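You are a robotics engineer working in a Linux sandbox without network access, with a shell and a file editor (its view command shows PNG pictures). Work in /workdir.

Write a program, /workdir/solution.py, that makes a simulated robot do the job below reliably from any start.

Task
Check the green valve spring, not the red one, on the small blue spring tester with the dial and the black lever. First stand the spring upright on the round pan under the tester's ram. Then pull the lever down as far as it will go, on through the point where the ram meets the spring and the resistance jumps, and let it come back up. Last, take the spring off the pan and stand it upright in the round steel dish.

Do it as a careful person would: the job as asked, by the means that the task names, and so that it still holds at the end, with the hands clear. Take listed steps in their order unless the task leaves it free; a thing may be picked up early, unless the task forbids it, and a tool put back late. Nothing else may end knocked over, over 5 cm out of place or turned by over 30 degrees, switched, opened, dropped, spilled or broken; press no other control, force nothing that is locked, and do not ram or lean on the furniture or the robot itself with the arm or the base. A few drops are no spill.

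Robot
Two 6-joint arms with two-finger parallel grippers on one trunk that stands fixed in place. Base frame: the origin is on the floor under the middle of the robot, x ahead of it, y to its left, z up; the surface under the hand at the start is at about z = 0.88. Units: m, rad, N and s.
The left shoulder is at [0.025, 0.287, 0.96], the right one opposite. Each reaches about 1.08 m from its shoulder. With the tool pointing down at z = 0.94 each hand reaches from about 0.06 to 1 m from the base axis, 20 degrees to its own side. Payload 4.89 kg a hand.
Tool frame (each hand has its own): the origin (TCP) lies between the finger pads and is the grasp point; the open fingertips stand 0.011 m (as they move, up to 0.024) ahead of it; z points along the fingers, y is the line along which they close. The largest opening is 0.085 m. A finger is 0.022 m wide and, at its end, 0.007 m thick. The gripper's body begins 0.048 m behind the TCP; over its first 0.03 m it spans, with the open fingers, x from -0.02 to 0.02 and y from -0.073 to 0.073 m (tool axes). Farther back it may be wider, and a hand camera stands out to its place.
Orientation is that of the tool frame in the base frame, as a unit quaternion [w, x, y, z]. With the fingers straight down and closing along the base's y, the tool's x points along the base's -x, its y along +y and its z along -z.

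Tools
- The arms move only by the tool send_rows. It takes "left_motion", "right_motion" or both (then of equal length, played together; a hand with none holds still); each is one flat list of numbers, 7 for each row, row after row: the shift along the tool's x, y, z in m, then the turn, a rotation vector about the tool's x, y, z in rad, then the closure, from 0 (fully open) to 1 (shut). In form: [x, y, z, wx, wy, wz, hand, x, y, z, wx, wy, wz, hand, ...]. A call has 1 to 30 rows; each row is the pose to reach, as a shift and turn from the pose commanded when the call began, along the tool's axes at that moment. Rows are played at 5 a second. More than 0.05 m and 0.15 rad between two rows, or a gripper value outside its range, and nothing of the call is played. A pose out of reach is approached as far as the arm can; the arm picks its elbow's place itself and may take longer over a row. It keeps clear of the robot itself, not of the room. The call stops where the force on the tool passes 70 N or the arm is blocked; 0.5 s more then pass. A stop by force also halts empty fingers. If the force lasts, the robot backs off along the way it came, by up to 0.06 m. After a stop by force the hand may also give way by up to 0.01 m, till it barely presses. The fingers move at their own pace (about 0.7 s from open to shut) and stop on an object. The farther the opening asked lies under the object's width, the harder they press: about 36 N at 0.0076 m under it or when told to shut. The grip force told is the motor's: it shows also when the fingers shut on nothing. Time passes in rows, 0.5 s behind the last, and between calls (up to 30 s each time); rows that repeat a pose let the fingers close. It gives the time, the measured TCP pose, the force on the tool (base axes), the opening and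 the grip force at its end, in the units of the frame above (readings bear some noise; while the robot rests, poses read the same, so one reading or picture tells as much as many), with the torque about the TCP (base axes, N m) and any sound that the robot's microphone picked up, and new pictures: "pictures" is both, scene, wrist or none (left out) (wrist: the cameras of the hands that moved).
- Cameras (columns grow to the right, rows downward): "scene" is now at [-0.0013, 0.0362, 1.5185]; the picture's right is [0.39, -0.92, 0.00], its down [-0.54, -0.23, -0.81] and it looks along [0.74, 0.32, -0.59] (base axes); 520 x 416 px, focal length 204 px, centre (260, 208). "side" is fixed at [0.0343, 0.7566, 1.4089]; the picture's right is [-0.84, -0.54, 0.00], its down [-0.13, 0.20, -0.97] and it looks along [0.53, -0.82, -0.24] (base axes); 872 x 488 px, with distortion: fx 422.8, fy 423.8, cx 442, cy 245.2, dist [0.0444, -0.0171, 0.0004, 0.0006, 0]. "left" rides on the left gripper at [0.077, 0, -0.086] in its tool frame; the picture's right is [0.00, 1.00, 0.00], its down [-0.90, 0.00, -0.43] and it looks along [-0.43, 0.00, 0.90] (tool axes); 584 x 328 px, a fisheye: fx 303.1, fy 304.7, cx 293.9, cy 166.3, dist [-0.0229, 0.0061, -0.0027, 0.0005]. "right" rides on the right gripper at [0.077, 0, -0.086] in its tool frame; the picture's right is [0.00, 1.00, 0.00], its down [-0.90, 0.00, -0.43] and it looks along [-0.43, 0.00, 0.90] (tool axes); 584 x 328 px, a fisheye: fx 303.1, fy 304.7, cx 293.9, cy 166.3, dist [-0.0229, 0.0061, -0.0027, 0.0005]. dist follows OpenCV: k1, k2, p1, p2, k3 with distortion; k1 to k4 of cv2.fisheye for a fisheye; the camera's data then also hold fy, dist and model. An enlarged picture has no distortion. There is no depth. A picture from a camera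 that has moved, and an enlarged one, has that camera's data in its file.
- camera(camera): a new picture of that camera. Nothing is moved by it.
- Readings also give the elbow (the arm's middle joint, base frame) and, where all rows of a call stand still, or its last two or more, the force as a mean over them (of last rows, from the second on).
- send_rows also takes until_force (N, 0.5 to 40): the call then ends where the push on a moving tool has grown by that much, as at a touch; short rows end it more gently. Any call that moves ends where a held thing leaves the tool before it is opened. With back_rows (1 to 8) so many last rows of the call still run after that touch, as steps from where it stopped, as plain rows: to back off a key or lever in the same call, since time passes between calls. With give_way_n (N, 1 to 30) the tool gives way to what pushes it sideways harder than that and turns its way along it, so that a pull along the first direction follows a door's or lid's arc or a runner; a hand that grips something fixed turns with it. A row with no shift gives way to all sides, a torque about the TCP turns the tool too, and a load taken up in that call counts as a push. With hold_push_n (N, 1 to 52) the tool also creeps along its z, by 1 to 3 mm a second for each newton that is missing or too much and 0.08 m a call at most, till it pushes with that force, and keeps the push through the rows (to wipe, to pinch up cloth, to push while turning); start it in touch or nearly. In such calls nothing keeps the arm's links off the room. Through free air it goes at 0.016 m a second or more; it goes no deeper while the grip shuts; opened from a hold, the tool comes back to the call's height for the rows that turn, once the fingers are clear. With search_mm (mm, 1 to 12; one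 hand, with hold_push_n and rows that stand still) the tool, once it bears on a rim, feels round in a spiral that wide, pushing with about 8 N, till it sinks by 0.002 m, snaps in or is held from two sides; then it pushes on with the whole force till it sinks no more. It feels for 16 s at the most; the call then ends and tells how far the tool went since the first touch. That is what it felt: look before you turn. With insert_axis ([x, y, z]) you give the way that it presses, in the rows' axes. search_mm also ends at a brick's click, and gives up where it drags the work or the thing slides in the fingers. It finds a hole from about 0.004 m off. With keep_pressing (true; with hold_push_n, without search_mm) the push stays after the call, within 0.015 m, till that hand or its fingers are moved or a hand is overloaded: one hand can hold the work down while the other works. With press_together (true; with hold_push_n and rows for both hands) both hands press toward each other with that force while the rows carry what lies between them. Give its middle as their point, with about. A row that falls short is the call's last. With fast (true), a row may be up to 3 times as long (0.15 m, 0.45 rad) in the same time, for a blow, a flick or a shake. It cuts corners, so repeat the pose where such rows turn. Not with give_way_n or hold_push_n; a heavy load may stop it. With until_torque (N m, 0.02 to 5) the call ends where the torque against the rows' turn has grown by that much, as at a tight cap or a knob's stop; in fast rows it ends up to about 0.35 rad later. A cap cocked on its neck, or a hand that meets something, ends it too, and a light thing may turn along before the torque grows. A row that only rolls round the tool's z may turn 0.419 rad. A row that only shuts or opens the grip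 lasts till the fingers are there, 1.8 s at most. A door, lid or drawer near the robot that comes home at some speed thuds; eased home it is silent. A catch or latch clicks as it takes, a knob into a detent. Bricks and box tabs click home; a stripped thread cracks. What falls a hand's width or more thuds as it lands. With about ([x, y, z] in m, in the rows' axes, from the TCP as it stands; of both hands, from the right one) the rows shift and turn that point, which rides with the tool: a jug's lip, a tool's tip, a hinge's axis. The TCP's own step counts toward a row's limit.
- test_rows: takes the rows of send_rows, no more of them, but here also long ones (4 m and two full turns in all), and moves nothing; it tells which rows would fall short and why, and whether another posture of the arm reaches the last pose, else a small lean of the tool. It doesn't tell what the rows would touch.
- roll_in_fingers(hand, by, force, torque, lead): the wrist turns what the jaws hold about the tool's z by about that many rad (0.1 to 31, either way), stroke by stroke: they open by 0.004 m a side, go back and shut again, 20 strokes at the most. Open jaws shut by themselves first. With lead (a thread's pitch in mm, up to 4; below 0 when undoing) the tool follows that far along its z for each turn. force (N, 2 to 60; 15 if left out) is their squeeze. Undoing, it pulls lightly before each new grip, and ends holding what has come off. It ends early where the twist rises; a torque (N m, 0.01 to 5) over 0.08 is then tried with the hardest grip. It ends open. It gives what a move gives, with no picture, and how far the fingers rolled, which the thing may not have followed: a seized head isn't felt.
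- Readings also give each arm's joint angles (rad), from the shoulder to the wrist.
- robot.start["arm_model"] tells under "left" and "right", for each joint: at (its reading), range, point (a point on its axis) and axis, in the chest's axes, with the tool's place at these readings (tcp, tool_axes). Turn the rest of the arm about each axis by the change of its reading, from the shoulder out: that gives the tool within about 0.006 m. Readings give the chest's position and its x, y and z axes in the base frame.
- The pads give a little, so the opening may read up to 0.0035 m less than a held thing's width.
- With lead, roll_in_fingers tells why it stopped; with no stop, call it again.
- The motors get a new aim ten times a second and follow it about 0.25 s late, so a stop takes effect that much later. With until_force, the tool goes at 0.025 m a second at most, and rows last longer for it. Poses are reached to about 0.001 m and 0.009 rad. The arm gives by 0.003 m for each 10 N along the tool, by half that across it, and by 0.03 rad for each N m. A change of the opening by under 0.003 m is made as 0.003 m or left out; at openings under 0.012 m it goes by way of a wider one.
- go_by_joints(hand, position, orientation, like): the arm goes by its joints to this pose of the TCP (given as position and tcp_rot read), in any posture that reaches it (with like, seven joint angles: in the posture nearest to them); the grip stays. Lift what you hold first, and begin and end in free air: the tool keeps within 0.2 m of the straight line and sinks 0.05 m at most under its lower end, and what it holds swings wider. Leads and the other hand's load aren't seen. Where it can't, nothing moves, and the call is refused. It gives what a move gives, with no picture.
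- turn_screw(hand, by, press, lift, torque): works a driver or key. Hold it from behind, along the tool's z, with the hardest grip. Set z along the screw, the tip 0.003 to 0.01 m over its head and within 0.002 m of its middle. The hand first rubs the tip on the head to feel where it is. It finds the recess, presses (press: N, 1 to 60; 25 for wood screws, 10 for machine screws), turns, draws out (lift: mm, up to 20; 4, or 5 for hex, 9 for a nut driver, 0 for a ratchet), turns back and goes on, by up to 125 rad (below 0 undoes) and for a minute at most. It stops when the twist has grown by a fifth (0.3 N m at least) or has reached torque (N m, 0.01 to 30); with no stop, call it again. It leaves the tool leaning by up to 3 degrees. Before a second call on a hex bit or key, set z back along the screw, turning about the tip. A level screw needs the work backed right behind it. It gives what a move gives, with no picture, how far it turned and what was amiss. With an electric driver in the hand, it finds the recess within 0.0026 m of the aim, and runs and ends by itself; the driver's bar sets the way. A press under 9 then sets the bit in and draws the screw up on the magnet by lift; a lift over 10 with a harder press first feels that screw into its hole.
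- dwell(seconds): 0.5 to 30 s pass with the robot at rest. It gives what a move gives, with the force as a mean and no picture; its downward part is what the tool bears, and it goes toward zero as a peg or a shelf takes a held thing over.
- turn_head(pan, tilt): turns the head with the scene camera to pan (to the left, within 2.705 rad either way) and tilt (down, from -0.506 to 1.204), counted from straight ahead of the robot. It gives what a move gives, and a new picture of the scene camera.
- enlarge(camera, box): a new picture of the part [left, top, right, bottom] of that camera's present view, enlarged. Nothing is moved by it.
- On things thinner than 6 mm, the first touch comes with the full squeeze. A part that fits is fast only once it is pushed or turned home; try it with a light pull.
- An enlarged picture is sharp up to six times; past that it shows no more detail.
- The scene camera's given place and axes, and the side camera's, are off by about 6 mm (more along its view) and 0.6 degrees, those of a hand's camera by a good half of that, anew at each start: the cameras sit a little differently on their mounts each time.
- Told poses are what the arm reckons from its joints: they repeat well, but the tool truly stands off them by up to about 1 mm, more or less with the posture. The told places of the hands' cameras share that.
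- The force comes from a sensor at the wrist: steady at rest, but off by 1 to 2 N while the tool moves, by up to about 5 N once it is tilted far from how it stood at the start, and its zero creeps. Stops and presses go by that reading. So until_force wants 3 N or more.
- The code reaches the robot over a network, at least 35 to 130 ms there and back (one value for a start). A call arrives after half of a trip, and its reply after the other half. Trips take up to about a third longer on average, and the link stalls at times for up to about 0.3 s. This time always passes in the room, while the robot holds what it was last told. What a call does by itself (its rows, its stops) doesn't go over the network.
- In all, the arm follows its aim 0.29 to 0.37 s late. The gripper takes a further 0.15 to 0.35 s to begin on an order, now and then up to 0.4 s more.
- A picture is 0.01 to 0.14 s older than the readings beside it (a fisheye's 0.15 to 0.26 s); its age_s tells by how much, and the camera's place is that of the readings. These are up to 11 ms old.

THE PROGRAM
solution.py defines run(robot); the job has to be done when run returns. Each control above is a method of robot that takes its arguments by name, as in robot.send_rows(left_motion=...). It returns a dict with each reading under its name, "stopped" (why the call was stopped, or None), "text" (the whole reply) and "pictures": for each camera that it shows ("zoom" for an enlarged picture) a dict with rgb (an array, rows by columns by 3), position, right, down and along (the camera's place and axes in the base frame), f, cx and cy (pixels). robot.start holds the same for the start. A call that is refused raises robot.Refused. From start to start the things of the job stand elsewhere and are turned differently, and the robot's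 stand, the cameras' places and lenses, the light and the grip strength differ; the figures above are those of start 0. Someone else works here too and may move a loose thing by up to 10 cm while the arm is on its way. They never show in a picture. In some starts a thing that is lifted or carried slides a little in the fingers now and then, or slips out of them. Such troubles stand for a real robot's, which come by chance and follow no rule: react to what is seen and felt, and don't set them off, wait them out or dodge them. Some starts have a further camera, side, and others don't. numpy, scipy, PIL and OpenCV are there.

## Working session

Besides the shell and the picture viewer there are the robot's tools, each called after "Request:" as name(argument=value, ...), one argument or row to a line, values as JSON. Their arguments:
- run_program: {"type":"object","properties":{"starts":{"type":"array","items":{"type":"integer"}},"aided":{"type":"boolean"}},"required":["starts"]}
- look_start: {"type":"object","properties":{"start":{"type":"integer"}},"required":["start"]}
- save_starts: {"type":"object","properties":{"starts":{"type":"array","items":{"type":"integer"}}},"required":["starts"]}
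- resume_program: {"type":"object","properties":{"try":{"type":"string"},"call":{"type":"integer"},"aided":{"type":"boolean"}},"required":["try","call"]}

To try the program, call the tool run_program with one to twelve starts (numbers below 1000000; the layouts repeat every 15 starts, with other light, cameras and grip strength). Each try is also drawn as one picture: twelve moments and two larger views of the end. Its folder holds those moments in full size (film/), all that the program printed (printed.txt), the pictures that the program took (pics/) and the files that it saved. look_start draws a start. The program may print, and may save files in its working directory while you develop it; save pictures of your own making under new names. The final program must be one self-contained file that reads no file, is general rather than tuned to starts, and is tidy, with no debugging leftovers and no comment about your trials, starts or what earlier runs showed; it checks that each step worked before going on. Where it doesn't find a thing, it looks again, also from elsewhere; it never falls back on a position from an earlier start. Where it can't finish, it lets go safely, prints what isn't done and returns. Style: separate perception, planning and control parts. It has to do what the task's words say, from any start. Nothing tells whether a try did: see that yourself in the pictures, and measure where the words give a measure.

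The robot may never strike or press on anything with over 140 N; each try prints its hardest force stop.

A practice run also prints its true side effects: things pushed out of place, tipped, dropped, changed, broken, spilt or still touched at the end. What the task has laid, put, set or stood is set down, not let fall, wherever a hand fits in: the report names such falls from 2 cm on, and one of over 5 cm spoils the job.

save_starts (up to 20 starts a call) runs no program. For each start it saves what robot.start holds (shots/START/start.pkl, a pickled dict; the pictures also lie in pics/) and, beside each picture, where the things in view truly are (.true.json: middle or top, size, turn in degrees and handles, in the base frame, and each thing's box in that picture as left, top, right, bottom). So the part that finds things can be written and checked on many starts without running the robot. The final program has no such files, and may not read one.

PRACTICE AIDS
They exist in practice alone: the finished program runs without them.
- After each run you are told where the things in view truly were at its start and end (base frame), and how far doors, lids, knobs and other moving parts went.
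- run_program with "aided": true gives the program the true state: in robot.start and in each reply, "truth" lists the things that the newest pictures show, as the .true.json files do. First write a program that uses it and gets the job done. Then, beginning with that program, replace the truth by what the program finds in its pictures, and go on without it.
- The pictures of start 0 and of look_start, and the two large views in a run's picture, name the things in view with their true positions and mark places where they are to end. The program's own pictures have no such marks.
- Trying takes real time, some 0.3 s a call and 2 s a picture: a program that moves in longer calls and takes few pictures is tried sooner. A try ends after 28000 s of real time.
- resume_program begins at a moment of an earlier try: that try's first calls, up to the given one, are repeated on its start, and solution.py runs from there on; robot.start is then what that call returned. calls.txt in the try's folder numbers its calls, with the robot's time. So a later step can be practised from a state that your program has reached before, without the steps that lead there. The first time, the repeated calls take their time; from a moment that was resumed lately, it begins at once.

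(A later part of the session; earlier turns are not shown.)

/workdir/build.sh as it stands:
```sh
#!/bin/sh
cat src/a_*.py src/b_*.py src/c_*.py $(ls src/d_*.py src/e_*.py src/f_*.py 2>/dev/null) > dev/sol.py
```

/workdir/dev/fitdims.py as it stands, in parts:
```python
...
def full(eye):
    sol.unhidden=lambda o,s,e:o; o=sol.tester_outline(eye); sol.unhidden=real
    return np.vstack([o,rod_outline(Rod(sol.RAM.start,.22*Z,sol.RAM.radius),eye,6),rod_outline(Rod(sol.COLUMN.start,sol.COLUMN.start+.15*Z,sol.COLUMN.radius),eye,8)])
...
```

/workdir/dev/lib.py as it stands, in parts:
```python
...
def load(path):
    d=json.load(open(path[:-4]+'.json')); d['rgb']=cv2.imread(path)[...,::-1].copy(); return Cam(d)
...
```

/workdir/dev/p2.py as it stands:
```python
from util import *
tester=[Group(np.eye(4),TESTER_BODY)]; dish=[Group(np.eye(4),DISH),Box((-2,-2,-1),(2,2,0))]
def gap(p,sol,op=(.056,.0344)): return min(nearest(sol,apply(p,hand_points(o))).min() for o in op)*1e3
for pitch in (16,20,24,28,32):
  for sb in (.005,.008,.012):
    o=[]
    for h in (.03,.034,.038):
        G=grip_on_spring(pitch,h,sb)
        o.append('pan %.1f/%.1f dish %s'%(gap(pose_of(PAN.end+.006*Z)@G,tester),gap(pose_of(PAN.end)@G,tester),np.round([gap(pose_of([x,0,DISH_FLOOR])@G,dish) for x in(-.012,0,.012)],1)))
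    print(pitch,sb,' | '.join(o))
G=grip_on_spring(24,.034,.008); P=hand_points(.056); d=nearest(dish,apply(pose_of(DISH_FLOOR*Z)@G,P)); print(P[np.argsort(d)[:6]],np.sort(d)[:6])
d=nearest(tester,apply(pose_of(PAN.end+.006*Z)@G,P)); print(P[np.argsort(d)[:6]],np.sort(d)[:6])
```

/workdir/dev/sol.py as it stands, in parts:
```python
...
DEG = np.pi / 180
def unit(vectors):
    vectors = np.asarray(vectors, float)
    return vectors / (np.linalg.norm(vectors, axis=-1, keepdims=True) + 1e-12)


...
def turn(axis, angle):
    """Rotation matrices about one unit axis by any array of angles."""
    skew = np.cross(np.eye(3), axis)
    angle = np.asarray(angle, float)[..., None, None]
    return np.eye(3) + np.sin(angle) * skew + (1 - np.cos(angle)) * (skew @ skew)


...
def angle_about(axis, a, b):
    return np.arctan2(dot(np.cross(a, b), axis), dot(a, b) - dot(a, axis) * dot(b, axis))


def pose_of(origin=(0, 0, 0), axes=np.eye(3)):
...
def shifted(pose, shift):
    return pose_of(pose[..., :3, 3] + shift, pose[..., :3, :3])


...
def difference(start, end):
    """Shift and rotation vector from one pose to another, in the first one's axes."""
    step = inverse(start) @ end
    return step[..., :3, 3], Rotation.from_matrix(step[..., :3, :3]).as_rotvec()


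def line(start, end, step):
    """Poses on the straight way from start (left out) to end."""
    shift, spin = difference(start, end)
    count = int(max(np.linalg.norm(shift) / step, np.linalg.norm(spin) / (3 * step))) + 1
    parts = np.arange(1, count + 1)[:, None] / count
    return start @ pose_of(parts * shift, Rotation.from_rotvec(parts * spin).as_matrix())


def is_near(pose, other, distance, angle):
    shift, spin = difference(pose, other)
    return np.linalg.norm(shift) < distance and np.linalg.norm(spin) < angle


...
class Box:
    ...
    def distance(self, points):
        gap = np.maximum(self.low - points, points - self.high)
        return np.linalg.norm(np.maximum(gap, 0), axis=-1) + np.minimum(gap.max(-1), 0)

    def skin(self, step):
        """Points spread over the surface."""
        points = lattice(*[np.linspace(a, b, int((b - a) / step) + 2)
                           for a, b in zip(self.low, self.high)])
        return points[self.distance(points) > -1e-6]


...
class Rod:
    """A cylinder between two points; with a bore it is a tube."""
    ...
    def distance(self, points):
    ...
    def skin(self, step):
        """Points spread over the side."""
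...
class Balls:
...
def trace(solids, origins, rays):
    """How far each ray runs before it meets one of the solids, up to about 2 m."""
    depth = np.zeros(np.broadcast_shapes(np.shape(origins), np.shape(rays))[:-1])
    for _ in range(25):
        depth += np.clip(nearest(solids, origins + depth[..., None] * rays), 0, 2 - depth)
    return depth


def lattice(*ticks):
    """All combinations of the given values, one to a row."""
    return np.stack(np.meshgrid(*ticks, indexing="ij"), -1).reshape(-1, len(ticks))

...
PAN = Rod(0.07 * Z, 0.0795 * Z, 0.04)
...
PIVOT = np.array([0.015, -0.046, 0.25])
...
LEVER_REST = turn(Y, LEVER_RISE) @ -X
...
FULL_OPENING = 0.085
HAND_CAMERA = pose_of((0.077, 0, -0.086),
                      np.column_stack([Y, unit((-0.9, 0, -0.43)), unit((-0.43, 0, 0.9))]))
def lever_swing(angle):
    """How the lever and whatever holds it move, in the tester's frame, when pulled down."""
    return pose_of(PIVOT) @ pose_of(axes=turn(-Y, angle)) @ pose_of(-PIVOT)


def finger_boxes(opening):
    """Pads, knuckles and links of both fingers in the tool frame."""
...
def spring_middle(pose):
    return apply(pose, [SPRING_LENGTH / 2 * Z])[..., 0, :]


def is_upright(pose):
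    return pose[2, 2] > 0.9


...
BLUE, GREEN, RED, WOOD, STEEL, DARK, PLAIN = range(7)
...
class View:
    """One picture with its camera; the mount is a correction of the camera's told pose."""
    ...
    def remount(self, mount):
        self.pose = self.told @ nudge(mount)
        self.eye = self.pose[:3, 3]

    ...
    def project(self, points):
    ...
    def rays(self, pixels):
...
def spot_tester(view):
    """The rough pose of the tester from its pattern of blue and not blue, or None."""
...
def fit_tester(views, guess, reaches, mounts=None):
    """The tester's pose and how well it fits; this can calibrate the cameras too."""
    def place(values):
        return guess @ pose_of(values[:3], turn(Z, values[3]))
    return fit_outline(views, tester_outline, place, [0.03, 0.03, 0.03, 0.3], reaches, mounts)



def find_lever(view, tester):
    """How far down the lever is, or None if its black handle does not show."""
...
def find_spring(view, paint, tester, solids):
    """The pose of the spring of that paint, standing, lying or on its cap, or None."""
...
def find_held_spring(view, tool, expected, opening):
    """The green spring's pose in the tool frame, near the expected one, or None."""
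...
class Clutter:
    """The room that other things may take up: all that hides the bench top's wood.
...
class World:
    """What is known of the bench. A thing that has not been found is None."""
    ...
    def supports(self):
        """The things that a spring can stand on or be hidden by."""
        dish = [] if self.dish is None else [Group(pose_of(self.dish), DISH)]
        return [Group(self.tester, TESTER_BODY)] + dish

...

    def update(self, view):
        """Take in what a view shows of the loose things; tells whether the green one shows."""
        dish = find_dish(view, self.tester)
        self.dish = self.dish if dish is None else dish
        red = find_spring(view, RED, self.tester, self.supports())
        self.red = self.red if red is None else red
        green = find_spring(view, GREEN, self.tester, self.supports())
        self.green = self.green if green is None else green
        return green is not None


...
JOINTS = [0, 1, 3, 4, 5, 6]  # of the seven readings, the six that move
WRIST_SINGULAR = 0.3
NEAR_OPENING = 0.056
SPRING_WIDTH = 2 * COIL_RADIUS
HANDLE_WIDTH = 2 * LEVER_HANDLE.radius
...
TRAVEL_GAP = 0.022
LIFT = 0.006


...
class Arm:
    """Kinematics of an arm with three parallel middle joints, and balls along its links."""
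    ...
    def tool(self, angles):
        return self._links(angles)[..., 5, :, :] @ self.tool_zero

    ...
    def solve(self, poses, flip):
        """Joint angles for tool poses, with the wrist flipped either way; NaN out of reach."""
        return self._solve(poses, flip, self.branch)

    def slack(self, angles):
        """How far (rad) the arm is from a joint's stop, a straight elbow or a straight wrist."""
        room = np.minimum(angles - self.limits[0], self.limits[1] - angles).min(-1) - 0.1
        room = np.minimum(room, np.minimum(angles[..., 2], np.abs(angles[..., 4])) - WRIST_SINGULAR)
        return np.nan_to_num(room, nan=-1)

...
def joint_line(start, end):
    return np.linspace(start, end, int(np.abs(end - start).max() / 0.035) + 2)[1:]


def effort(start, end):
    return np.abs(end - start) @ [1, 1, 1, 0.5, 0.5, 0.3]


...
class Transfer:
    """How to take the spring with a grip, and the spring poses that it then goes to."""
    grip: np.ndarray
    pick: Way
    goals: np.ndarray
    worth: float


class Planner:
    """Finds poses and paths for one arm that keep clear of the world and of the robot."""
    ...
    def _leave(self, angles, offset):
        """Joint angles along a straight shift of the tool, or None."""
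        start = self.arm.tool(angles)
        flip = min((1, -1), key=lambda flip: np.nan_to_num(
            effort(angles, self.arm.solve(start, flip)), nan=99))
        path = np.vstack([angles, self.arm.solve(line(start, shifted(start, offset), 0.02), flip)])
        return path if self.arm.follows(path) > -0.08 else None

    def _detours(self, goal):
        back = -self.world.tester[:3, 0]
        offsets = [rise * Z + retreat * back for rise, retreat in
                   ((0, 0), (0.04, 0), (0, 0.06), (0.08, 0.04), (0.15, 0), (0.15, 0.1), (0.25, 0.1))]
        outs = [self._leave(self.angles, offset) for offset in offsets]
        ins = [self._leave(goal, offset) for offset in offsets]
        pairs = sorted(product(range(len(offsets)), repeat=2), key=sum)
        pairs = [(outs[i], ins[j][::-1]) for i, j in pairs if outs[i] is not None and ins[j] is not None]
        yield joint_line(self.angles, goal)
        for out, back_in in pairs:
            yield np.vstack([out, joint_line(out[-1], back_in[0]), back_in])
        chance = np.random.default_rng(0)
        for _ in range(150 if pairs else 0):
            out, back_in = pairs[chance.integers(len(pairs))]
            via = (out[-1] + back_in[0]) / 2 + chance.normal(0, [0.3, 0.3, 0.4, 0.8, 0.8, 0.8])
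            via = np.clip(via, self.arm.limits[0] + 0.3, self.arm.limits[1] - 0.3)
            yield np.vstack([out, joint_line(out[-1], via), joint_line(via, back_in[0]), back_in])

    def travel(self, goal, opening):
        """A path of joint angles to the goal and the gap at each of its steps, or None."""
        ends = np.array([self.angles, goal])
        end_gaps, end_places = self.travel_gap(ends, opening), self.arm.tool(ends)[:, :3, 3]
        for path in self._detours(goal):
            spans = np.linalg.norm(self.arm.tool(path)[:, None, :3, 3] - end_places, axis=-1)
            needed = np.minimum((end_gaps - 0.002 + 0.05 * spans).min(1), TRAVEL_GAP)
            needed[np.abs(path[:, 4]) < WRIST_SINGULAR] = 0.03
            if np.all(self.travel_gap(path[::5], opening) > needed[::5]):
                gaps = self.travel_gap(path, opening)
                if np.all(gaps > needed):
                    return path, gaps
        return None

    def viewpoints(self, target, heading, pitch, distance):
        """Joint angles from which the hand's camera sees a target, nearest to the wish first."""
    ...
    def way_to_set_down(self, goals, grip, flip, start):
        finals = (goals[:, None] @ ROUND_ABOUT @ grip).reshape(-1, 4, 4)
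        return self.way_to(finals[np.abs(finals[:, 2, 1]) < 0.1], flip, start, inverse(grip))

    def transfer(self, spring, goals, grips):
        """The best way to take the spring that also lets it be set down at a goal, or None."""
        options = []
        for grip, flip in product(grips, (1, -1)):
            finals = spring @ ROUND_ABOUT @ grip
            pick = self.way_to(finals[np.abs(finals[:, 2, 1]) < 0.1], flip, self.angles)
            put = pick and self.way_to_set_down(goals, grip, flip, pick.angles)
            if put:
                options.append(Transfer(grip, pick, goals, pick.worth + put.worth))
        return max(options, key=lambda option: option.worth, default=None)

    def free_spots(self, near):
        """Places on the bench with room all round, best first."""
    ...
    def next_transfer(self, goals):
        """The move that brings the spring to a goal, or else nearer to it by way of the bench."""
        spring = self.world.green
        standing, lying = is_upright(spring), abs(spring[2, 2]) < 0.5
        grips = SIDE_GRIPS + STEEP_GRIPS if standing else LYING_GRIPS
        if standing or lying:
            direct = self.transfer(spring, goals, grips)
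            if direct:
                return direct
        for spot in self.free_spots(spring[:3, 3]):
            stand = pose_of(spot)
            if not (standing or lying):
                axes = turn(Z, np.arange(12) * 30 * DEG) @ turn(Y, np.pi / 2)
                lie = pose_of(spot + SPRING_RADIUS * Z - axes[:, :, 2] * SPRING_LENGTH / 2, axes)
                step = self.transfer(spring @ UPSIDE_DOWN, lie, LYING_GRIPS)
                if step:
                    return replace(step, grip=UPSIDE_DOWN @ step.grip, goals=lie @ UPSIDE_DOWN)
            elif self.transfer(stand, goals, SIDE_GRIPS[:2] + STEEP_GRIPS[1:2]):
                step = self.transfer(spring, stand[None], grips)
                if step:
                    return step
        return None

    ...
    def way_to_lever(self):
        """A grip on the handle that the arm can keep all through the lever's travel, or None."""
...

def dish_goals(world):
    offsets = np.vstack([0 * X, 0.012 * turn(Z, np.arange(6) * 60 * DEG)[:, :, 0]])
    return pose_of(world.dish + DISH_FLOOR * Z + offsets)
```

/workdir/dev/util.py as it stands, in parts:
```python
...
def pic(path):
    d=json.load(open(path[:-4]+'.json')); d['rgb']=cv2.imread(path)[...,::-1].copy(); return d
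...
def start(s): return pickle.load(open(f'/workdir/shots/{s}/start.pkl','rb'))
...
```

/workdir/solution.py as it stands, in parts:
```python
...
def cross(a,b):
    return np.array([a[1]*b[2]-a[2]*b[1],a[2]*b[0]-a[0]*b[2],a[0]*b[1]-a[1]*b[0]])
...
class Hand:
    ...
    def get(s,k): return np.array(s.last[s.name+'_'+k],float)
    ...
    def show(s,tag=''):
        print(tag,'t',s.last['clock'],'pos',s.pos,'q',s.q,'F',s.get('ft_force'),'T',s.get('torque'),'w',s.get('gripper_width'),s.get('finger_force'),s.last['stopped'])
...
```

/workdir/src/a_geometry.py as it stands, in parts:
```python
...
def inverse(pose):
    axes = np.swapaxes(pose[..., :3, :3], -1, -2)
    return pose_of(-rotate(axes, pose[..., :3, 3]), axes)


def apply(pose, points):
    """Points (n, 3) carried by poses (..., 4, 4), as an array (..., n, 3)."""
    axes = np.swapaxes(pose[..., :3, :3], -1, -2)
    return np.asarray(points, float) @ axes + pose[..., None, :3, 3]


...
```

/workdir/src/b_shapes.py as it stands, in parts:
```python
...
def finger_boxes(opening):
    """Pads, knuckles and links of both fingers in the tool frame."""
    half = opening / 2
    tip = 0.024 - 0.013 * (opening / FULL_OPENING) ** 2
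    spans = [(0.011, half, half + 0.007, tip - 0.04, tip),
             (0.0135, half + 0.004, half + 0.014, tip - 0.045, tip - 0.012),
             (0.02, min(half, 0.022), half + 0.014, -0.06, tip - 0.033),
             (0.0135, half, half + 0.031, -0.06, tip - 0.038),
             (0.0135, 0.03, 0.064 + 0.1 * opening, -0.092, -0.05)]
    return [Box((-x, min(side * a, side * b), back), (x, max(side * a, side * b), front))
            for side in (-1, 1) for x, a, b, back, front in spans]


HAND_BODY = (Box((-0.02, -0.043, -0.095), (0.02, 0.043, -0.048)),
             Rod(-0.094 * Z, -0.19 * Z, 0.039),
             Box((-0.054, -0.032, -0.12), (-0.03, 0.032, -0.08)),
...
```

View /workdir/v/a.png

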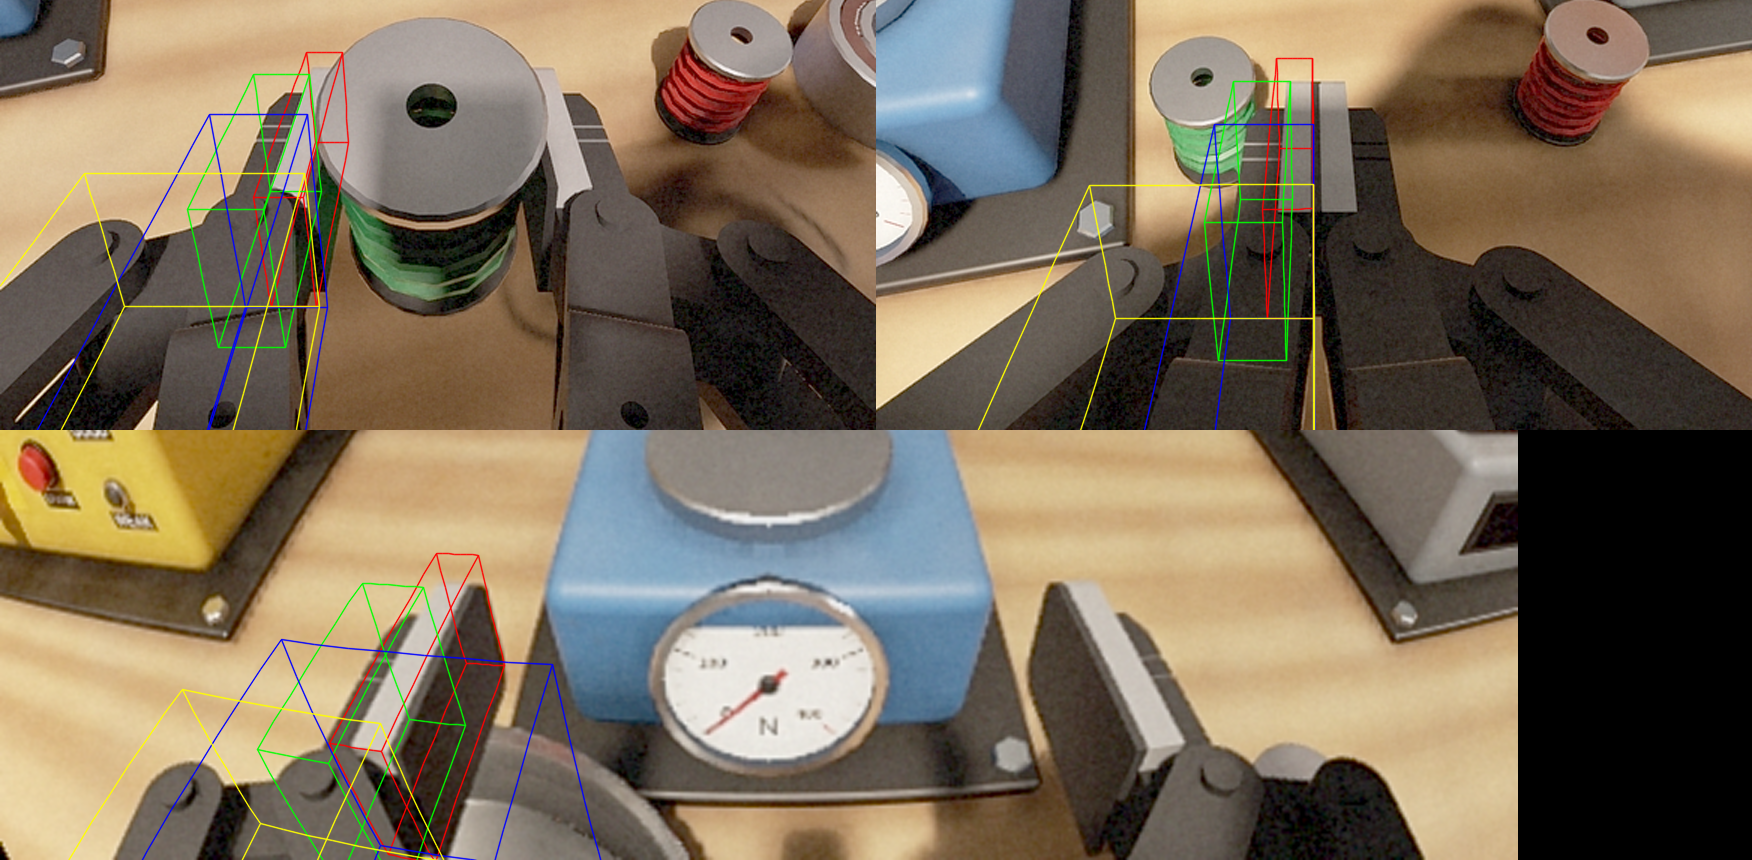

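```bash
cd /workdir/dev && cat > v6.py <<'EOF'
from util import *
L8=pickle.load(open('../runs/008_start13/log.pkl','rb')); L7=pickle.load(open('../runs/007_start0/log.pkl','rb'))
m0=[-0.0002,0.0005,0.005,-0.0015,0.0025,0.0017]; m13=[0.0008,0.0029,0.0012,0.0023,0.0014,-0.0007]
def go(p,mt,k,ox,oy,feats):
    v=View(p,'r',np.array(mt)); tool=v.told@inverse(HAND_CAMERA); e=apply(inverse(tool),[v.eye])[0]
    for name,a,b,sep in feats:
        r=[v.rays((np.array(u,float)+[ox,oy])/k-.5)@tool[:3,:3] for u in (a,b)]; r=[x/x[2] for x in r]
        if sep>0: t=sep/(r[1][1]-r[0][1])
        else: t=(-sep-e[0])/r[0][0]
        print(name,(e+t*r[0]).round(4),(e+t*r[1]).round(4))
go(L7[4][1],m0,1.5,-876,446,[('padtip',(1277,82),(1352,82),.016),('padtip x',(1277,82),(1352,82),-.011),('padbase',(1270,211),(1357,211),-.011),('inner',(1265,245),(1367,243),.015),('outer',(1126,270),(1516,268),.051),('step',(1172,358),(1465,358),-.0195),('foll',(1238,110),(1386,110),-.007)])
go(L8[4][1],m13,1.5,0,446,[('padtip x',(306,70),(555,68),-.011),('inner',(265,211),(603,211),.0505),('outer',(105,240),(764,240),.0865),('step',(160,327),(685,330),-.0195),('foll',(273,93),(580,93),-.007)])
go(pic('../runs/004_start0/pics/015_right.png'),m0,2.6,0,853-860,[('padtip x',(440,585),(1095,582),-.011),('inner',(315,778),(1228,772),.1004),('outer',(180,790),(1360,786),.1364)])
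EOF
python3 v6.py
```

```text
padtip [ 0.0003 -0.0076  0.0322] [0.0002 0.0084 0.0322]
padtip x [ 0.011  -0.0066  0.0157] [0.011  0.0071 0.0157]
padbase [ 0.011  -0.0059 -0.0164] [ 0.011   0.0059 -0.0164]
inner [ 0.0016 -0.0071 -0.0135] [ 0.002   0.0079 -0.0135]
outer [ 0.0068 -0.0245 -0.0225] [ 0.007   0.0265 -0.0225]
step [ 0.0195 -0.0131 -0.0435] [ 0.0194  0.0139 -0.0435]
foll [ 0.007  -0.0136  0.0127] [0.0069 0.0132 0.0127]
padtip x [ 0.011  -0.0237  0.0153] [0.0115 0.0231 0.0153]
inner [ 0.0048 -0.0248 -0.0145] [ 0.0048  0.0257 -0.0145]
outer [ 0.0098 -0.0426 -0.0248] [ 0.0098  0.0439 -0.0248]
step [ 0.0195 -0.0257 -0.0449] [ 0.0191  0.0248 -0.0449]
foll [ 0.007  -0.0299  0.0136] [0.007  0.0278 0.0136]
padtip x [ 0.011  -0.046   0.0031] [0.0112 0.0472 0.0031]
inner [ 0.0109 -0.0492 -0.0344] [ 0.011   0.0512 -0.0344]
outer [ 0.0104 -0.067  -0.0403] [ 0.0098  0.0694 -0.0403]
```

```bash
cd /workdir && python3 - <<'EOF'
p='src/b_shapes.py'; s=open(p).read()
old=s[s.index("    spans = [(0.011"):s.index("    return [Box((-x")]
s=s.replace(old,'''    spans = [(0.011, half, half + 0.008, tip - 0.04, tip),
             (0.008, half + 0.004, half + 0.013, tip - 0.045, tip - 0.008),
             (0.0145, 0.8 * half, half + 0.014, tip - 0.056, tip - 0.038),
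             (0.0195, 0.007, 0.7 * half + 0.016, -0.08, tip - 0.056),
             (0.012, half, half + 0.0315, tip - 0.07, tip - 0.045),
             (0.0135, 0.03, max(0.069, half + 0.031), -0.094, -0.052)]
''')
s=s.replace('''             Rod(-0.094 * Z''','''             Box((-0.028, -0.038, -0.095), (0.028, 0.038, -0.078)),
             Rod(-0.094 * Z''')
open(p,'w').write(s)
EOF
./build.sh; cd dev; python3 p2.py
```

```text
16 0.005 pan 10.4/14.8 dish [-4.5 -4.2 -2.4] | pan 6.6/12.3 dish [-3.3 -3.6  0.7] | pan 3.0/8.5 dish [-2.   0.4  1.3]
16 0.008 pan 10.4/15.6 dish [-4.2 -3.9 -1.7] | pan 6.6/12.4 dish [-4.2 -2.2  0.7] | pan 3.2/8.5 dish [-1.2  1.2  2.4]
16 0.012 pan 10.9/16.2 dish [-4.1 -3.1 -2.2] | pan 7.9/12.6 dish [-4.1 -1.7 -0.9] | pan 6.2/9.3 dish [-1.   2.1  2.3]
20 0.005 pan 7.6/13.5 dish [-3.2 -3.7  0.8] | pan 3.6/9.6 dish [-2.7  0.3  2.7] | pan 0.6/5.6 dish [1.3 4.3 5.2]
20 0.008 pan 7.4/13.0 dish [-3.9 -2.4  1.5] | pan 3.8/9.2 dish [-1.7  1.4  2.2] | pan 0.2/5.7 dish [1.7 5.4 5.7]
20 0.012 pan 7.5/13.0 dish [-4.3 -1.3 -0.9] | pan 4.5/9.2 dish [-1.5  1.9  2.7] | pan 3.8/5.8 dish [2.5 4.1 6.7]
24 0.005 pan 5.3/9.8 dish [-2.8 -1.1  2.6] | pan 1.3/6.8 dish [0.5 2.9 3.9] | pan -1.7/3.3 dish [4.5 6.9 7.4]
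24 0.008 pan 4.2/10.2 dish [-2.2  0.1  1.6] | pan 1.0/6.2 dish [1.2 4.1 4.4] | pan -2.2/2.3 dish [4.5 7.6 8.3]
24 0.012 pan 4.2/9.6 dish [-2.1  1.8  1.8] | pan 1.4/6.1 dish [1.9 3.9 5.8] | pan 1.4/2.4 dish [5.6 7.6 9.8]
28 0.005 pan 2.7/5.8 dish [-0.2  1.3  3. ] | pan -0.7/3.1 dish [3.8 5.3 5.9] | pan -3.1/1.3 dish [7.1 9.3 9.6]
28 0.008 pan 1.9/6.7 dish [1.  2.7 3.2] | pan -1.6/3.9 dish [3.8 6.7 6.9] | pan -2.5/-0.1 dish [ 7.7 10.5 10.8]
28 0.012 pan 1.6/6.3 dish [1.4 3.8 4.6] | pan -1.2/2.7 dish [4.4 7.4 8.6] | pan -0.6/-0.4 dish [ 7.7 11.3 12.6]
32 0.005 pan -2.6/-2.6 dish [2.3 3.6 4.6] | pan -2.6/-2.6 dish [5.9 7.6 8.1] | pan -2.6/-2.6 dish [ 9.5 11.6 11.9]
32 0.008 pan -0.2/-0.1 dish [3.2 5.2 5.5] | pan -2.8/-0.1 dish [6.7 9.2 9.4] | pan -2.1/-2.2 dish [ 9.4 13.2 13.3]
32 0.012 pan -1.0/3.3 dish [3.6 7.3 7.3] | pan -2.5/-0.3 dish [ 6.4 10.8 11.3] | pan 0.5/-2.5 dish [10.  14.5 15.3]
[[-0.012  -0.0595 -0.0266]
 [-0.012   0.0595 -0.0266]
 [-0.0195 -0.0356 -0.0376]
 [-0.0195  0.0356 -0.0376]
 [-0.02   -0.043  -0.048 ]
 [-0.02    0.043  -0.048 ]] [0.0041 0.0041 0.0052 0.0052 0.0055 0.0055]
[[ 0.0195 -0.007  -0.0376]
 [ 0.0195  0.007  -0.0376]
 [ 0.0195  0.0165 -0.0376]
 [ 0.0195 -0.0165 -0.0376]
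 [ 0.0145 -0.0224 -0.0286]
 [ 0.0145  0.0224 -0.0286]] [0.001  0.001  0.0041 0.0041 0.0086 0.0086]
```

```bash
cd /workdir && python3 - <<'EOF'
p='src/d_planning.py'; s=open(p).read()
s=s.replace('''    return np.linspace(start, end, int(np.abs(end - start).max() / 0.035) + 2)[1:]
''','''    return np.linspace(start, end, int(effort(start, end) / 0.025) + 2)[1:]
''')
s=s.replace('''            yield np.vstack([out, joint_line(out[-1], via), joint_line(via, back_in[0]), back_in])
''','''            if abs(via[4]) > WRIST_SINGULAR:
                yield np.vstack([out, joint_line(out[-1], via), joint_line(via, back_in[0]), back_in])
''')
s=s.replace("path[::5], opening) > needed[::5]","path[::8], opening) > needed[::8]")
s=s.replace('''LIFT = 0.006
''','''LIFT = 0.005
PARKED = np.array([-0.15, -0.15, 0.85, 0.7, 1.57, -0.15])
''')
s=s.replace('''def dish_goals(world):''','''def is_on_pan(world):
    foot = apply(inverse(world.tester), [world.green[:3, 3]])[0]
    return is_upright(world.green) and np.linalg.norm(foot - PAN.end) < 0.009


def is_in_dish(world):
    return is_upright(world.green) and np.linalg.norm(world.green[:3, 3] - world.dish) < 0.035


def dish_goals(world):''')
open(p,'w').write(s)
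EOF
cat > src/c_zeyes.py <<'EOF'
class Eyes:
    """Takes pictures and keeps the corrections of the cameras' mounts."""

    def __init__(self, robot):
        self.robot = robot
        self.mounts = {name: np.zeros(6) for name in ("scene", "left", "right")}
        self.head = View(robot.start["pictures"]["scene"], "scene")

    def _view(self, camera, box=None, hand_parts=()):
        if box is None:
            picture = self.robot.camera(camera=camera)["pictures"][camera]
        else:
            box = [int(edge) for edge in box]
            picture = self.robot.enlarge(camera=camera, box=box)["pictures"]["zoom"]
        return View(picture, camera, self.mounts[camera], hand_parts)

    def from_hand(self, hand, wide=False):
        """The hand camera's whole picture, or its middle square enlarged."""
        height, width = self.robot.start["pictures"][hand.name]["rgb"].shape[:2]
        box = None if wide else [(width - height) / 2, 0, (width + height) / 2, height]
        parts = [apply(hand.pose, part.skin(0.05)) for part in finger_boxes(hand.opening)]
        return self._view(hand.name, box, parts)

    def turn_head(self, pan, tilt):
        reply = self.robot.turn_head(pan=float(pan), tilt=float(np.clip(tilt, 0, 1.2)))
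        self.head = View(reply["pictures"]["scene"], "scene")
        return self.head

    def face(self, point):
        x, y, z = point - self.head.eye
        self.turn_head(np.arctan2(y, x), np.arctan2(-z, np.hypot(x, y)))

    def from_head(self, points):
        """The head camera's picture, enlarged to where the points show."""
        pixels = np.clip(self.head.project(points), 0, self.head.size)
        return self._view("scene", [*pixels.min(0), *pixels.max(0)])

    def overview(self, tester):
        return self.from_head(apply(tester, lattice([-0.38, 0.12], [-0.48, 0.48], [0, 0.15])))

    def search_tester(self):
        """The tester's pose to a centimetre or two, from the head camera, or None."""
        start_pan = np.arctan2(self.head.pose[1, 2], self.head.pose[0, 2])
        for turn_by, tilt in [(None, None), *product((0, 0.6, -0.6, 1.2, -1.2), (0.6, 0.35))]:
            view = self.head if turn_by is None else self.turn_head(start_pan + turn_by, tilt)
            guess = spot_tester(view)
            if guess is None:
                continue
            self.face(apply(guess, [(-0.1, 0, 0.05)])[0])
            closer = self.from_head(apply(guess, lattice([-0.16, 0.16], [-0.2, 0.2], [0, 0.33])))
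            tester, quality = fit_tester([closer], guess, [0.03, 0.02, 0.012, 0.008, 0.005])
            if quality > 0.5:
                return tester, closer
        return None


EOF
cat > src/e_control.py <<'EOF'
# ======================================================================================
# Control
# ======================================================================================

class Setback(Exception):
    """A step went wrong in a way that another attempt may mend."""


class Stuck(Exception):
    """The job cannot be taken any further."""


class Hand:
    """One arm with its gripper; turns poses and paths into calls of the robot."""

    def __init__(self, robot, name, readings):
        self.robot, self.name, self.readings = robot, name, readings
        chest = pose_of(readings["chest position"], np.array(readings["chest axes"]).T)
        self.arm = Arm(readings["arm_model"][name], chest)
        self.closure = 0.0

    def _reading(self, key):
        return np.array(self.readings[f"{self.name}_{key}"], float)

    @property
    def pose(self):
        turned = Rotation.from_quat(np.roll(self._reading("tcp_rot"), -1))
        return pose_of(self._reading("position"), turned.as_matrix())

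    @property
    def angles(self):
        return self._reading("joint angles")[JOINTS]

    @property
    def opening(self):
        return float(self._reading("gripper_width"))

    @property
    def force(self):
        return self._reading("ft_force")

    @property
    def torque(self):
        return self._reading("torque")

    def balls(self):
        return Balls(self.arm.balls(self.angles), self.arm.ball_radii)

    def _call(self, tool, **arguments):
        try:
            reply = tool(**arguments)
        except self.robot.Refused as refusal:
            raise Setback(f"a move was refused: {refusal}") from refusal
        self.readings.update(reply)
        return reply["stopped"]

    def step(self, steps, **options):
        """Play poses given in the tool's commanded frame; tells why that stopped, if it did."""
        shifts, spins = difference(np.eye(4), steps)
        rows = np.column_stack([shifts, spins, np.full(len(steps), self.closure)])
        return self._call(self.robot.send_rows, **{f"{self.name}_motion": rows.ravel().tolist()},
                          **options)

    def play(self, poses, **options):
        for first in range(0, len(poses), 22):
            stopped = self.step(inverse(self.pose) @ poses[first:first + 22], **options)
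            if stopped:
                raise Setback(stopped)

    def move(self, goal, step=0.012, **options):
        """Go straight to a pose."""
        self.play(line(self.pose, goal, step), **options)
        if not is_near(self.pose, goal, 0.004, 0.04):
            raise Setback("the hand fell short of its pose")

    def feel(self, goal, force, step):
        """Go straight toward a pose till something is touched; tells whether it was."""
        stopped = self.step(inverse(self.pose) @ line(self.pose, goal, step)[:30], until_force=force)
        if stopped and "force" not in stopped:
            raise Setback(stopped)
        return bool(stopped)

    def travel(self, path, gaps):
        """Follow a path of joint angles, slower where the gaps round the arm are small."""
        poses = self.arm.tool(path)
        shifts, spins = difference(np.vstack([self.pose[None], poses[:-1]]), poses)
        shares = np.maximum(np.linalg.norm(shifts, axis=1) / np.clip(0.6 * gaps, 0.012, 0.036),
                            np.linalg.norm(spins, axis=1) / 0.11)
        rows, filled, crossing = [], 0, False
        for index, angles in enumerate(path):
            if abs(angles[4]) < WRIST_SINGULAR - 0.08:
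                if not crossing and index:
                    self.play(np.array(rows + [poses[index - 1]]))
                rows, filled, crossing = [], 0, True
            elif crossing:
                self._by_joints(poses[index], angles)
                crossing = False
            else:
                filled += shares[index]
                if index + 1 == len(path) or filled + shares[index + 1] > 1:
                    rows, filled = rows + [poses[index]], 0
        self.play(np.array(rows))
        if np.abs(self.angles - path[-1]).max() > 0.15:
            raise Setback("the arm did not take the planned posture")

    def _by_joints(self, pose, angles):
        quaternion = np.roll(Rotation.from_matrix(pose[:3, :3]).as_quat(), 1)
        stopped = self._call(self.robot.go_by_joints, hand=self.name, position=pose[:3, 3].tolist(),
                             orientation=quaternion.tolist(), like=np.insert(angles, 2, 0).tolist())
        if stopped:
            raise Setback(stopped)

    def set_opening(self, opening):
        closure = float(np.clip(1 - opening / FULL_OPENING, 0, 1))
        if closure != self.closure:
            self.closure = closure
            self.step(np.tile(np.eye(4), (3, 1, 1)))

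    def clasp(self, width):
        """Shut the fingers; tells whether they hold a thing of about that width."""
        self.set_opening(0)
        return abs(self.opening - width) < 0.006


# Places to look from: the target in the tester's frame, heading, pitch and distance.
FRONT_STATION = ((-0.03, 0, 0.25), 0, 22, 0.37)
SURVEY_STATIONS = (FRONT_STATION, ((-0.03, 0, 0.08), -35, 45, 0.38), ((-0.1, 0, 0), 0, 75, 0.44),
                   ((-0.03, 0, 0.08), 35, 45, 0.38))
SEARCH_STATIONS = (*(((x, y, 0), 0, 72, 0.36) for x in (-0.2, 0.0) for y in (0.0, -0.25, 0.25)),
                   *SURVEY_STATIONS)


class Job:
    """Each step looks, plans, acts and checks, and starts over after a setback."""

    def __init__(self, robot):
        readings = dict(robot.start)
        self.hands = [Hand(robot, name, readings) for name in ("left", "right")]
        self.eyes = Eyes(robot)
        self.world = None
        self.held = None  # the spring's pose in the tool frame while it is held
        self.way_out = []  # poses that lead from close quarters back into free air
        self.views = []  # all that the tester and the cameras' mounts are fitted to
        self.sightings = []

    @property
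    def hand(self):
        return self.hands[0]

    def planner(self):
        return Planner(self.world, self.hand.arm, self.hand.angles, self.hands[1].balls(), self.held)

    def travel(self, *goals):
        """Take the working arm to the first of the joint goals that it can get to."""
        for goal in goals:
            route = self.planner().travel(goal, self.hand.opening)
            if route:
                return self.hand.travel(*route)
        raise Setback("no free path was found")

    def go_to_station(self, target, *wish):
        self.travel(*self.planner().viewpoints(apply(self.world.tester, [target])[0], *wish))

    def enter(self, poses):
        """Go warily through close quarters, keeping note of the way back."""
        for pose in poses:
            self.way_out.append(self.hand.pose)
            self.hand.move(pose, until_force=9)

    def back_out(self):
        while self.way_out:
            self.hand.move(self.way_out.pop(), step=0.008)

    def attempt(self, step, tries):
        """Repeat a step till it reports success."""
        for _ in range(tries):
            try:
                if step():
                    return
            except Setback as setback:
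                print("Setback:", setback)
                self.recover()
        raise Stuck("too many setbacks")

    def recover(self):
        if self.held is not None and abs(self.hand.opening - SPRING_WIDTH) > 0.006:
            self.held = None
        try:
            if self.held is None and self.hand.closure == 1:
                self.hand.set_opening(NEAR_OPENING)
            self.back_out()
        except Setback as setback:
            print("Setback on the way back:", setback)
        self.way_out.clear()

    # ---- Getting to know the bench ----------------------------------------------------

    def begin(self):
        found = self.eyes.search_tester()
        if found is None:
            raise Stuck("the spring tester was not found")
        tester, closer = found
        self.world, self.views = World(tester), [closer]
        self.take_in([self.eyes.overview(tester)])
        self.hands.sort(key=lambda hand: -np.linalg.norm(hand.arm.points[0] - tester[:3, 3]))
        self.change_hands()

    def change_hands(self):
        """Park the working arm and go on with the other, whose camera is calibrated first."""
        self.attempt(self.park, 3)
        self.hands.reverse()
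        if all(view.camera != self.hand.name for view in self.views):
            self.attempt(self.survey, 3)

    def park(self):
        self.travel(PARKED, PARKED + [0.3, -0.2, 0.2, 0, 0, 0.3])
        return True

    def survey(self):
        self.hand.set_opening(FULL_OPENING)
        closer, wide = [], []
        for station in SURVEY_STATIONS:
            try:
                self.go_to_station(*station)
            except Setback as setback:
                print("A place to look from was left out:", setback)
                continue
            closer.append(self.eyes.from_hand(self.hand))
            wide.append(self.eyes.from_hand(self.hand, wide=True))
        if len(closer) < 2:
            return False
        reaches = [0.025, 0.018, 0.012, 0.008, 0.005, 0.003, 0.002, 0.0015]
        mounts = dict(self.eyes.mounts)
        tester, quality = fit_tester(self.views + closer, self.world.tester, reaches, mounts)
        if quality < 0.45:
            return False
        self.world.tester, self.eyes.mounts = tester, mounts
        self.views += closer
        self.take_in(wide)
        return True

    def take_in(self, views):
        """Add wide views to the picture of the bench."""
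        self.sightings += views
        for view in self.sightings:
            view.remount(self.eyes.mounts[view.camera])
        for view in self.sightings:
            self.world.update(view)
        clouds = self.world.clouds()
        self.world.clutter = Clutter(self.world.tester, [(view, clouds) for view in self.sightings])

    def look(self, wide=False):
        """Update the world from the hand's camera; tells whether the green spring shows."""
        return self.world.update(self.eyes.from_hand(self.hand, wide), self.held is not None)

    def search(self, found):
        """Look from one place after another till found(view) holds."""
        def shows():
            return (found(self.eyes.from_hand(self.hand))
                    or found(self.eyes.from_hand(self.hand, wide=True))
                    or found(self.eyes.overview(self.world.tester)))

        if shows():
            return True
        for station in SEARCH_STATIONS:
            try:
                self.go_to_station(*station)
            except Setback:
                continue
            if shows():
                return True
        return False

    def locate_spring(self):
        self.world.green = None
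        if not self.search(self.world.update):
            raise Stuck("the green spring was not found")

    def locate_dish(self):
        def shows_dish(view):
            self.world.update(view, self.held is not None)
            return self.world.dish is not None

        if self.world.dish is None and not self.search(shows_dish):
            raise Stuck("the dish was not found")

    # ---- Moving the spring ------------------------------------------------------------

    def bring_spring(self, goals, arrived):
        """Stand the spring at one of goals(world), till arrived(world) is seen to hold."""
        def step():
            if self.held is not None:
                self.put_down(goals, None)
            if self.world.green is None:
                self.locate_spring()
            if arrived(self.world):
                return True
            transfer = self.planner().next_transfer(goals(self.world))
            if transfer is None:
                self.change_hands()
            elif self.pick_up(transfer):
                self.put_down(goals, transfer)
            return False

        self.attempt(step, 16)

    def spring_stays(self):
        """Look again; tells whether the spring is still where it was thought to be."""
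        before = self.world.green
        if not self.look():
            self.world.green = None
            return False
        after = self.world.green
        return (np.linalg.norm(spring_middle(after) - spring_middle(before)) < 0.005
                and after[:3, 2] @ before[:3, 2] > 0.98)

    def pick_up(self, transfer):
        """Take the spring, unless it turns out to be elsewhere than planned."""
        planned = self.world.green
        self.hand.set_opening(NEAR_OPENING)
        self.travel(transfer.pick.angles)
        hover, corner, final = transfer.pick.poses
        halfway = shifted(hover, 0.5 * (corner - hover)[:3, 3])
        for legs in ([], [halfway], [corner, final]):
            correction = spring_middle(self.world.green) - spring_middle(planned)
            self.enter([shifted(pose, correction) for pose in legs])
            in_sight = self.is_in_sight(self.world.green)
            if in_sight and not self.spring_stays():
                self.back_out()
                return False
        if not self.hand.clasp(SPRING_WIDTH):
            self.world.green = None
            raise Setback("the fingers did not close on the spring")
        self.held, self.world.green = inverse(self.hand.pose) @ self.world.green, None
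        self.back_out()
        return True

    def is_in_sight(self, spring):
        eye = (self.hand.pose @ HAND_CAMERA)[:3, 3]
        sight = spring_middle(spring) - eye
        return trace(self.world.supports(), eye, unit(sight)) > np.linalg.norm(sight)

    def check_grip(self):
        """See how the spring sits in the fingers; tells whether that is as it was."""
        view = self.eyes.from_hand(self.hand)
        held = find_held_spring(view, self.hand.pose, self.held, self.hand.opening)
        if abs(self.hand.opening - SPRING_WIDTH) > 0.006:
            raise Setback("the spring is no longer in the fingers")
        self.world.update(view, holding=True)
        before, self.held = self.held, self.held if held is None else held
        return is_near(before, self.held, 0.003, 0.06)

    def put_down(self, goals, transfer):
        """Set the held spring down at a goal or, if that is not to be had, on the bench."""
        direct = transfer is None or transfer.direct
        self.check_grip()
        for _ in range(4):
            dish = self.world.dish
            way = self.planner().way_to_unload(goals(self.world) if direct else transfer.goals)
            if way is None:
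                raise Setback("there is no way to set the spring down")
            self.travel(way.angles)
            if self.check_grip() and (dish is None or np.linalg.norm(self.world.dish - dish) < 0.004):
                break
        hover, corner, final = way.poses
        self.enter([corner, shifted(final, LIFT * Z)] if corner[2, 3] > final[2, 3] + 0.01 else [corner])
        if not self.hand.feel(shifted(final, -0.007 * Z), force=4, step=0.0012):
            raise Setback("the spring met nothing to stand on")
        self.hand.set_opening(NEAR_OPENING)
        self.held = None
        self.back_out()

    # ---- The lever --------------------------------------------------------------------

    def test_spring(self):
        """Press the spring on the pan once; tells whether the ram was felt to meet it."""
        way = self.planner().way_to_lever()
        if way is None:
            self.change_hands()
            return False
        self.hand.set_opening(NEAR_OPENING)
        self.travel(way.angles)
        self.enter(way.poses[-1:])
        if not self.hand.clasp(HANDLE_WIDTH):
            raise Setback("the fingers did not close on the lever's handle")
        stroke = LeverStroke(self.hand, self.world.tester, self.world.lever)
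        try:
            pressed = stroke.down()
        finally:
            stroke.up()
        self.hand.set_opening(NEAR_OPENING)
        self.back_out()
        self.inspect_tester()
        return pressed

    def inspect_tester(self):
        """See from the front where the lever and the spring are."""
        self.world.green = None
        self.go_to_station(*FRONT_STATION)
        view = self.eyes.from_hand(self.hand)
        self.world.update(view)
        self.world.lever = find_lever(view, self.world.tester) or 0.0


class LeverStroke:
    """Takes a gripped lever down to its stop and back along its arc."""

    def __init__(self, hand, tester, angle):
        self.hand, self.tester, self.aim = hand, tester, angle
        self.grip = inverse(tester @ lever_swing(angle)) @ hand.pose
        self.rest_force = hand.force

    def _spoke(self, tool):
        return apply(inverse(self.tester), [tool[:3, 3]])[0] - PIVOT

    @property
    def angle(self):
        return angle_about(-Y, self.grip[:3, 3] - PIVOT, self._spoke(self.hand.pose))

    @property
    def load(self):
        """The force on the hand along the lever, against the pull, and along the pivot."""
        axes = self.tester[:3, :3] @ turn(-Y, self.angle)
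        return (self.hand.force - self.rest_force) @ axes @ np.column_stack(
            [LEVER_REST, np.cross(Y, LEVER_REST), Y])

    def turn_to(self, aim):
        aims = np.linspace(self.aim, aim, int(abs(aim - self.aim) / (2 * DEG)) + 2)[1:]
        steps = inverse(lever_swing(self.aim) @ self.grip) @ lever_swing(aims) @ self.grip
        stopped = self.hand.step(np.vstack([steps, steps[-1:], steps[-1:]]))
        self.aim = self.angle if stopped else aim
        if stopped:
            raise Setback(stopped)

    def down(self):
        while self.aim < 84 * DEG and self.load[1] < 50:
            self.turn_to(self.aim + (6 if self.aim < 45 * DEG else 2 if self.aim < 69 * DEG else 1) * DEG)
        return True

    def up(self):
        while self.aim > 0.6 * DEG:
            self.turn_to(max(self.aim - 12 * DEG, 0.5 * DEG))


def run(robot):
    job = Job(robot)
    job.begin()
    job.locate_dish()
    job.bring_spring(pan_goals, is_on_pan)
    job.attempt(job.test_spring, 3)
    job.bring_spring(dish_goals, is_in_dish)
    job.attempt(job.park, 3)
EOF
python3 - <<'EOF'
p='/workdir/src/c_world.py'; s=open(p).read()
s=s.replace("def update(self, view):","def update(self, view, holding=False):")
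s=s.replace("green = find_spring(view, GREEN","green = None if holding else find_spring(view, GREEN")
open(p,'w').write(s)
p='/workdir/src/d_planning.py'; s=open(p).read()
s=s.replace('''    goals: np.ndarray
    worth: float
''','''    goals: np.ndarray
    worth: float
    direct: bool = False
''')
s=s.replace("                return direct\n","                return replace(direct, direct=True)\n")
s=s.replace('''    def transfer(self, spring''','''    def way_to_unload(self, goals):
        """The way to set the held spring down at a goal or, failing that, on the bench."""
        grip, flip = inverse(self.held), self.arm.flip_of(self.angles)
        spots = self.free_spots(self.arm.tool(self.angles)[:3, 3])
        for places in [goals] + [pose_of(spot)[None] for spot in spots]:
            way = self.way_to_set_down(places, grip, flip, self.angles)
            if way:
                return way
        return None

    def transfer(self, spring''')
s=s.replace('''        flip = min((1, -1), key=lambda flip: np.nan_to_num(
            effort(angles, self.arm.solve(start, flip)), nan=99))
        path = np.vstack([angles, self.arm.solve(line(start, shifted(start, offset), 0.02), flip)])
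''','''        poses = line(start, shifted(start, offset), 0.012)
        path = np.vstack([angles, self.arm.solve(poses, self.arm.flip_of(angles))])
''')
s=s.replace('''    def slack(self''','''    def flip_of(self, angles):
        return min((1, -1), key=lambda flip: np.nan_to_num(
            effort(angles, self.solve(self.tool(angles), flip)), nan=99))

    def slack(self''')
open(p,'w').write(s)
EOF
cat > dev/debug.py <<'EOF'


# ---- dev-only tracing ----
import pickle as _pk, time as _time, traceback as _tb
np.set_printoptions(precision=4, suppress=True, linewidth=170)
_S = dict(views=[], truth={}, job=None, n=0)
def _log(*a):
    j = _S['job']; print('[%3d %5.1f]' % (_S['n'], j.hand.readings['clock'] if j else 0), *a)
def _wrap(cls, name, after=None, before=None):
    f = getattr(cls, name)
    def g(self, *a, **k):
        if before: before(self, *a, **k)
        t = _time.process_time(); r = f(self, *a, **k)
        if after: after(self, r, _time.process_time() - t, *a, **k)
        return r
    setattr(cls, name, g)
class _Robot:
    def __init__(s, r): s._r = r; s.start = r.start; s.Refused = r.Refused
    def __getattr__(s, n):
        f = getattr(s._r, n)
        def g(**k):
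            _S['n'] += 1; rep = f(**k)
            if rep.get('pictures'): _S['last_truth'] = rep.get('truth')
            if rep.get('stopped'): _log('STOP', rep['stopped'][:90])
            return rep
        return g
def _view_after(self, v, t, camera, box=None, hand_parts=()):
    v.n = _S['n']; v.truth = _S.get('last_truth') or []; j = _S['job']
    _S['views'].append(dict(n=v.n, camera=camera, wide=box is None, rgb=cv2.imencode('.png', v.rgb)[1], told=v.told, focal=v.focal, centre=v.centre, fisheye=v.fisheye, truth=v.truth, tool=j.hand.pose, opening=j.hand.opening, held=j.held, mount=self.mounts[camera].copy(), tester=j.world and j.world.tester, dish=j.world and j.world.dish))
_wrap(Eyes, '_view', _view_after)
def _err(v, name, p, key):
    c = [(p - np.array(t[key])) * 1e3 for t in getattr(v, 'truth', []) if t['name'] == name]
    return min(c, key=np.linalg.norm).round(1) if c else p.round(3)
_upd = World.update
def _update(self, v, holding=False):
    d, r = self.dish, self.red; ok = _upd(self, v, holding)
    _log(' see#%d' % getattr(v, 'n', -1), v.camera, 'G', (_err(v, 'valve spring', apply(self.green, [.017 * Z])[0], 'centre'), round(float(self.green[2, 2]))) if ok else '-',
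         'R', _err(v, 'valve spring', apply(self.red, [.017 * Z])[0], 'centre') if self.red is not r else '-', 'D', _err(v, 'parts dish', self.dish + .014 * Z, 'top') if self.dish is not d else '-')
    return ok
World.update = _update
def _way(w): 
    if w is None: return None
    f = w.poses[-1]; return 'at %s z %s y %s gap %.1f worth %.1f q5 %.1f' % (f[:3, 3].round(3), f[:3, 2].round(2), f[:3, 1].round(2), w.gap * 1e3, w.worth * 1e3, w.angles[4])
_wrap(Planner, 'next_transfer', lambda s, r, t, *a: _log('transfer %.1fs' % t, r and (_way(r.pick), r.direct)))
_wrap(Planner, 'way_to_unload', lambda s, r, t, *a: _log('unload %.1fs' % t, _way(r)))
_wrap(Planner, 'way_to_lever', lambda s, r, t, *a: _log('lever %.1fs' % t, _way(r)))
_wrap(Planner, 'travel', lambda s, r, t, goal, *a: _log('travel %.1fs' % t, goal.round(2), r and (len(r[0]), round(float(r[1].min()), 3))))
def _survey(s, r, t):
    tr = [x for v in s.views for x in getattr(v, 'truth', []) if x['name'] == 'spring tester pan']; T = s.world.tester
    _log('survey', r, s.hand.name, 'tester', ((T[:3, 3] - [*tr[0]['top'][:2], .88]) * 1e3).round(1) if tr else T[:3, 3], 'yaw %.2f' % (np.arctan2(T[1, 0], T[0, 0]) / DEG), 'mount', s.eyes.mounts[s.hand.name])
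_wrap(Job, 'survey', _survey)
def _held(s): 
    h = s.held; return 'foot %s pitch %.1f' % ((h[:3, 3] * 1e3).round(1), np.arctan2(-h[2, 2], h[0, 2]) / DEG)
_wrap(Job, 'check_grip', lambda s, r, t: _log('grip', r, _held(s), 'w', s.hand.opening), lambda s: _log('grip was', _held(s)))
_wrap(Hand, 'feel', lambda s, r, t, goal, **k: _log('feel', r, 'left %.1f' % ((s.pose[2, 3] - goal[2, 3]) * 1e3), 'F', s.force, 'T', s.torque))
_wrap(Hand, 'clasp', lambda s, r, t, w: _log('clasp', r, s.opening, s._reading('finger_force'), 'F', s.force))
_wrap(LeverStroke, 'turn_to', lambda s, r, t, *a: _log('  aim %.1f is %.1f' % (s.aim / DEG, s.angle / DEG), s.load.round(1), 'T', s.hand.torque, s.hand.opening))
_wrap(Job, 'inspect_tester', lambda s, r, t: _log('lever at %.1f' % (s.world.lever / DEG)))
_init = Job.__init__
def _job(self, robot): _init(self, robot); _S['job'] = self
Job.__init__ = _job
_run = run
def run(robot):
    try: _run(_Robot(robot))
    except Exception: _tb.print_exc(file=__import__('sys').stdout)
    finally:
        _pk.dump(_S['views'], open('views.pkl', 'wb')); _log('END'); print(' ' * 1500)
EOF
cat > dbg.sh <<'EOF'
#!/bin/sh
cd /workdir && ./build.sh && cat dev/sol.py dev/debug.py > solution.py && python3 -c "import solution" && rm -rf __pycache__
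EOF
chmod +x dbg.sh; ./dbg.sh
```

```text
(no output)
```

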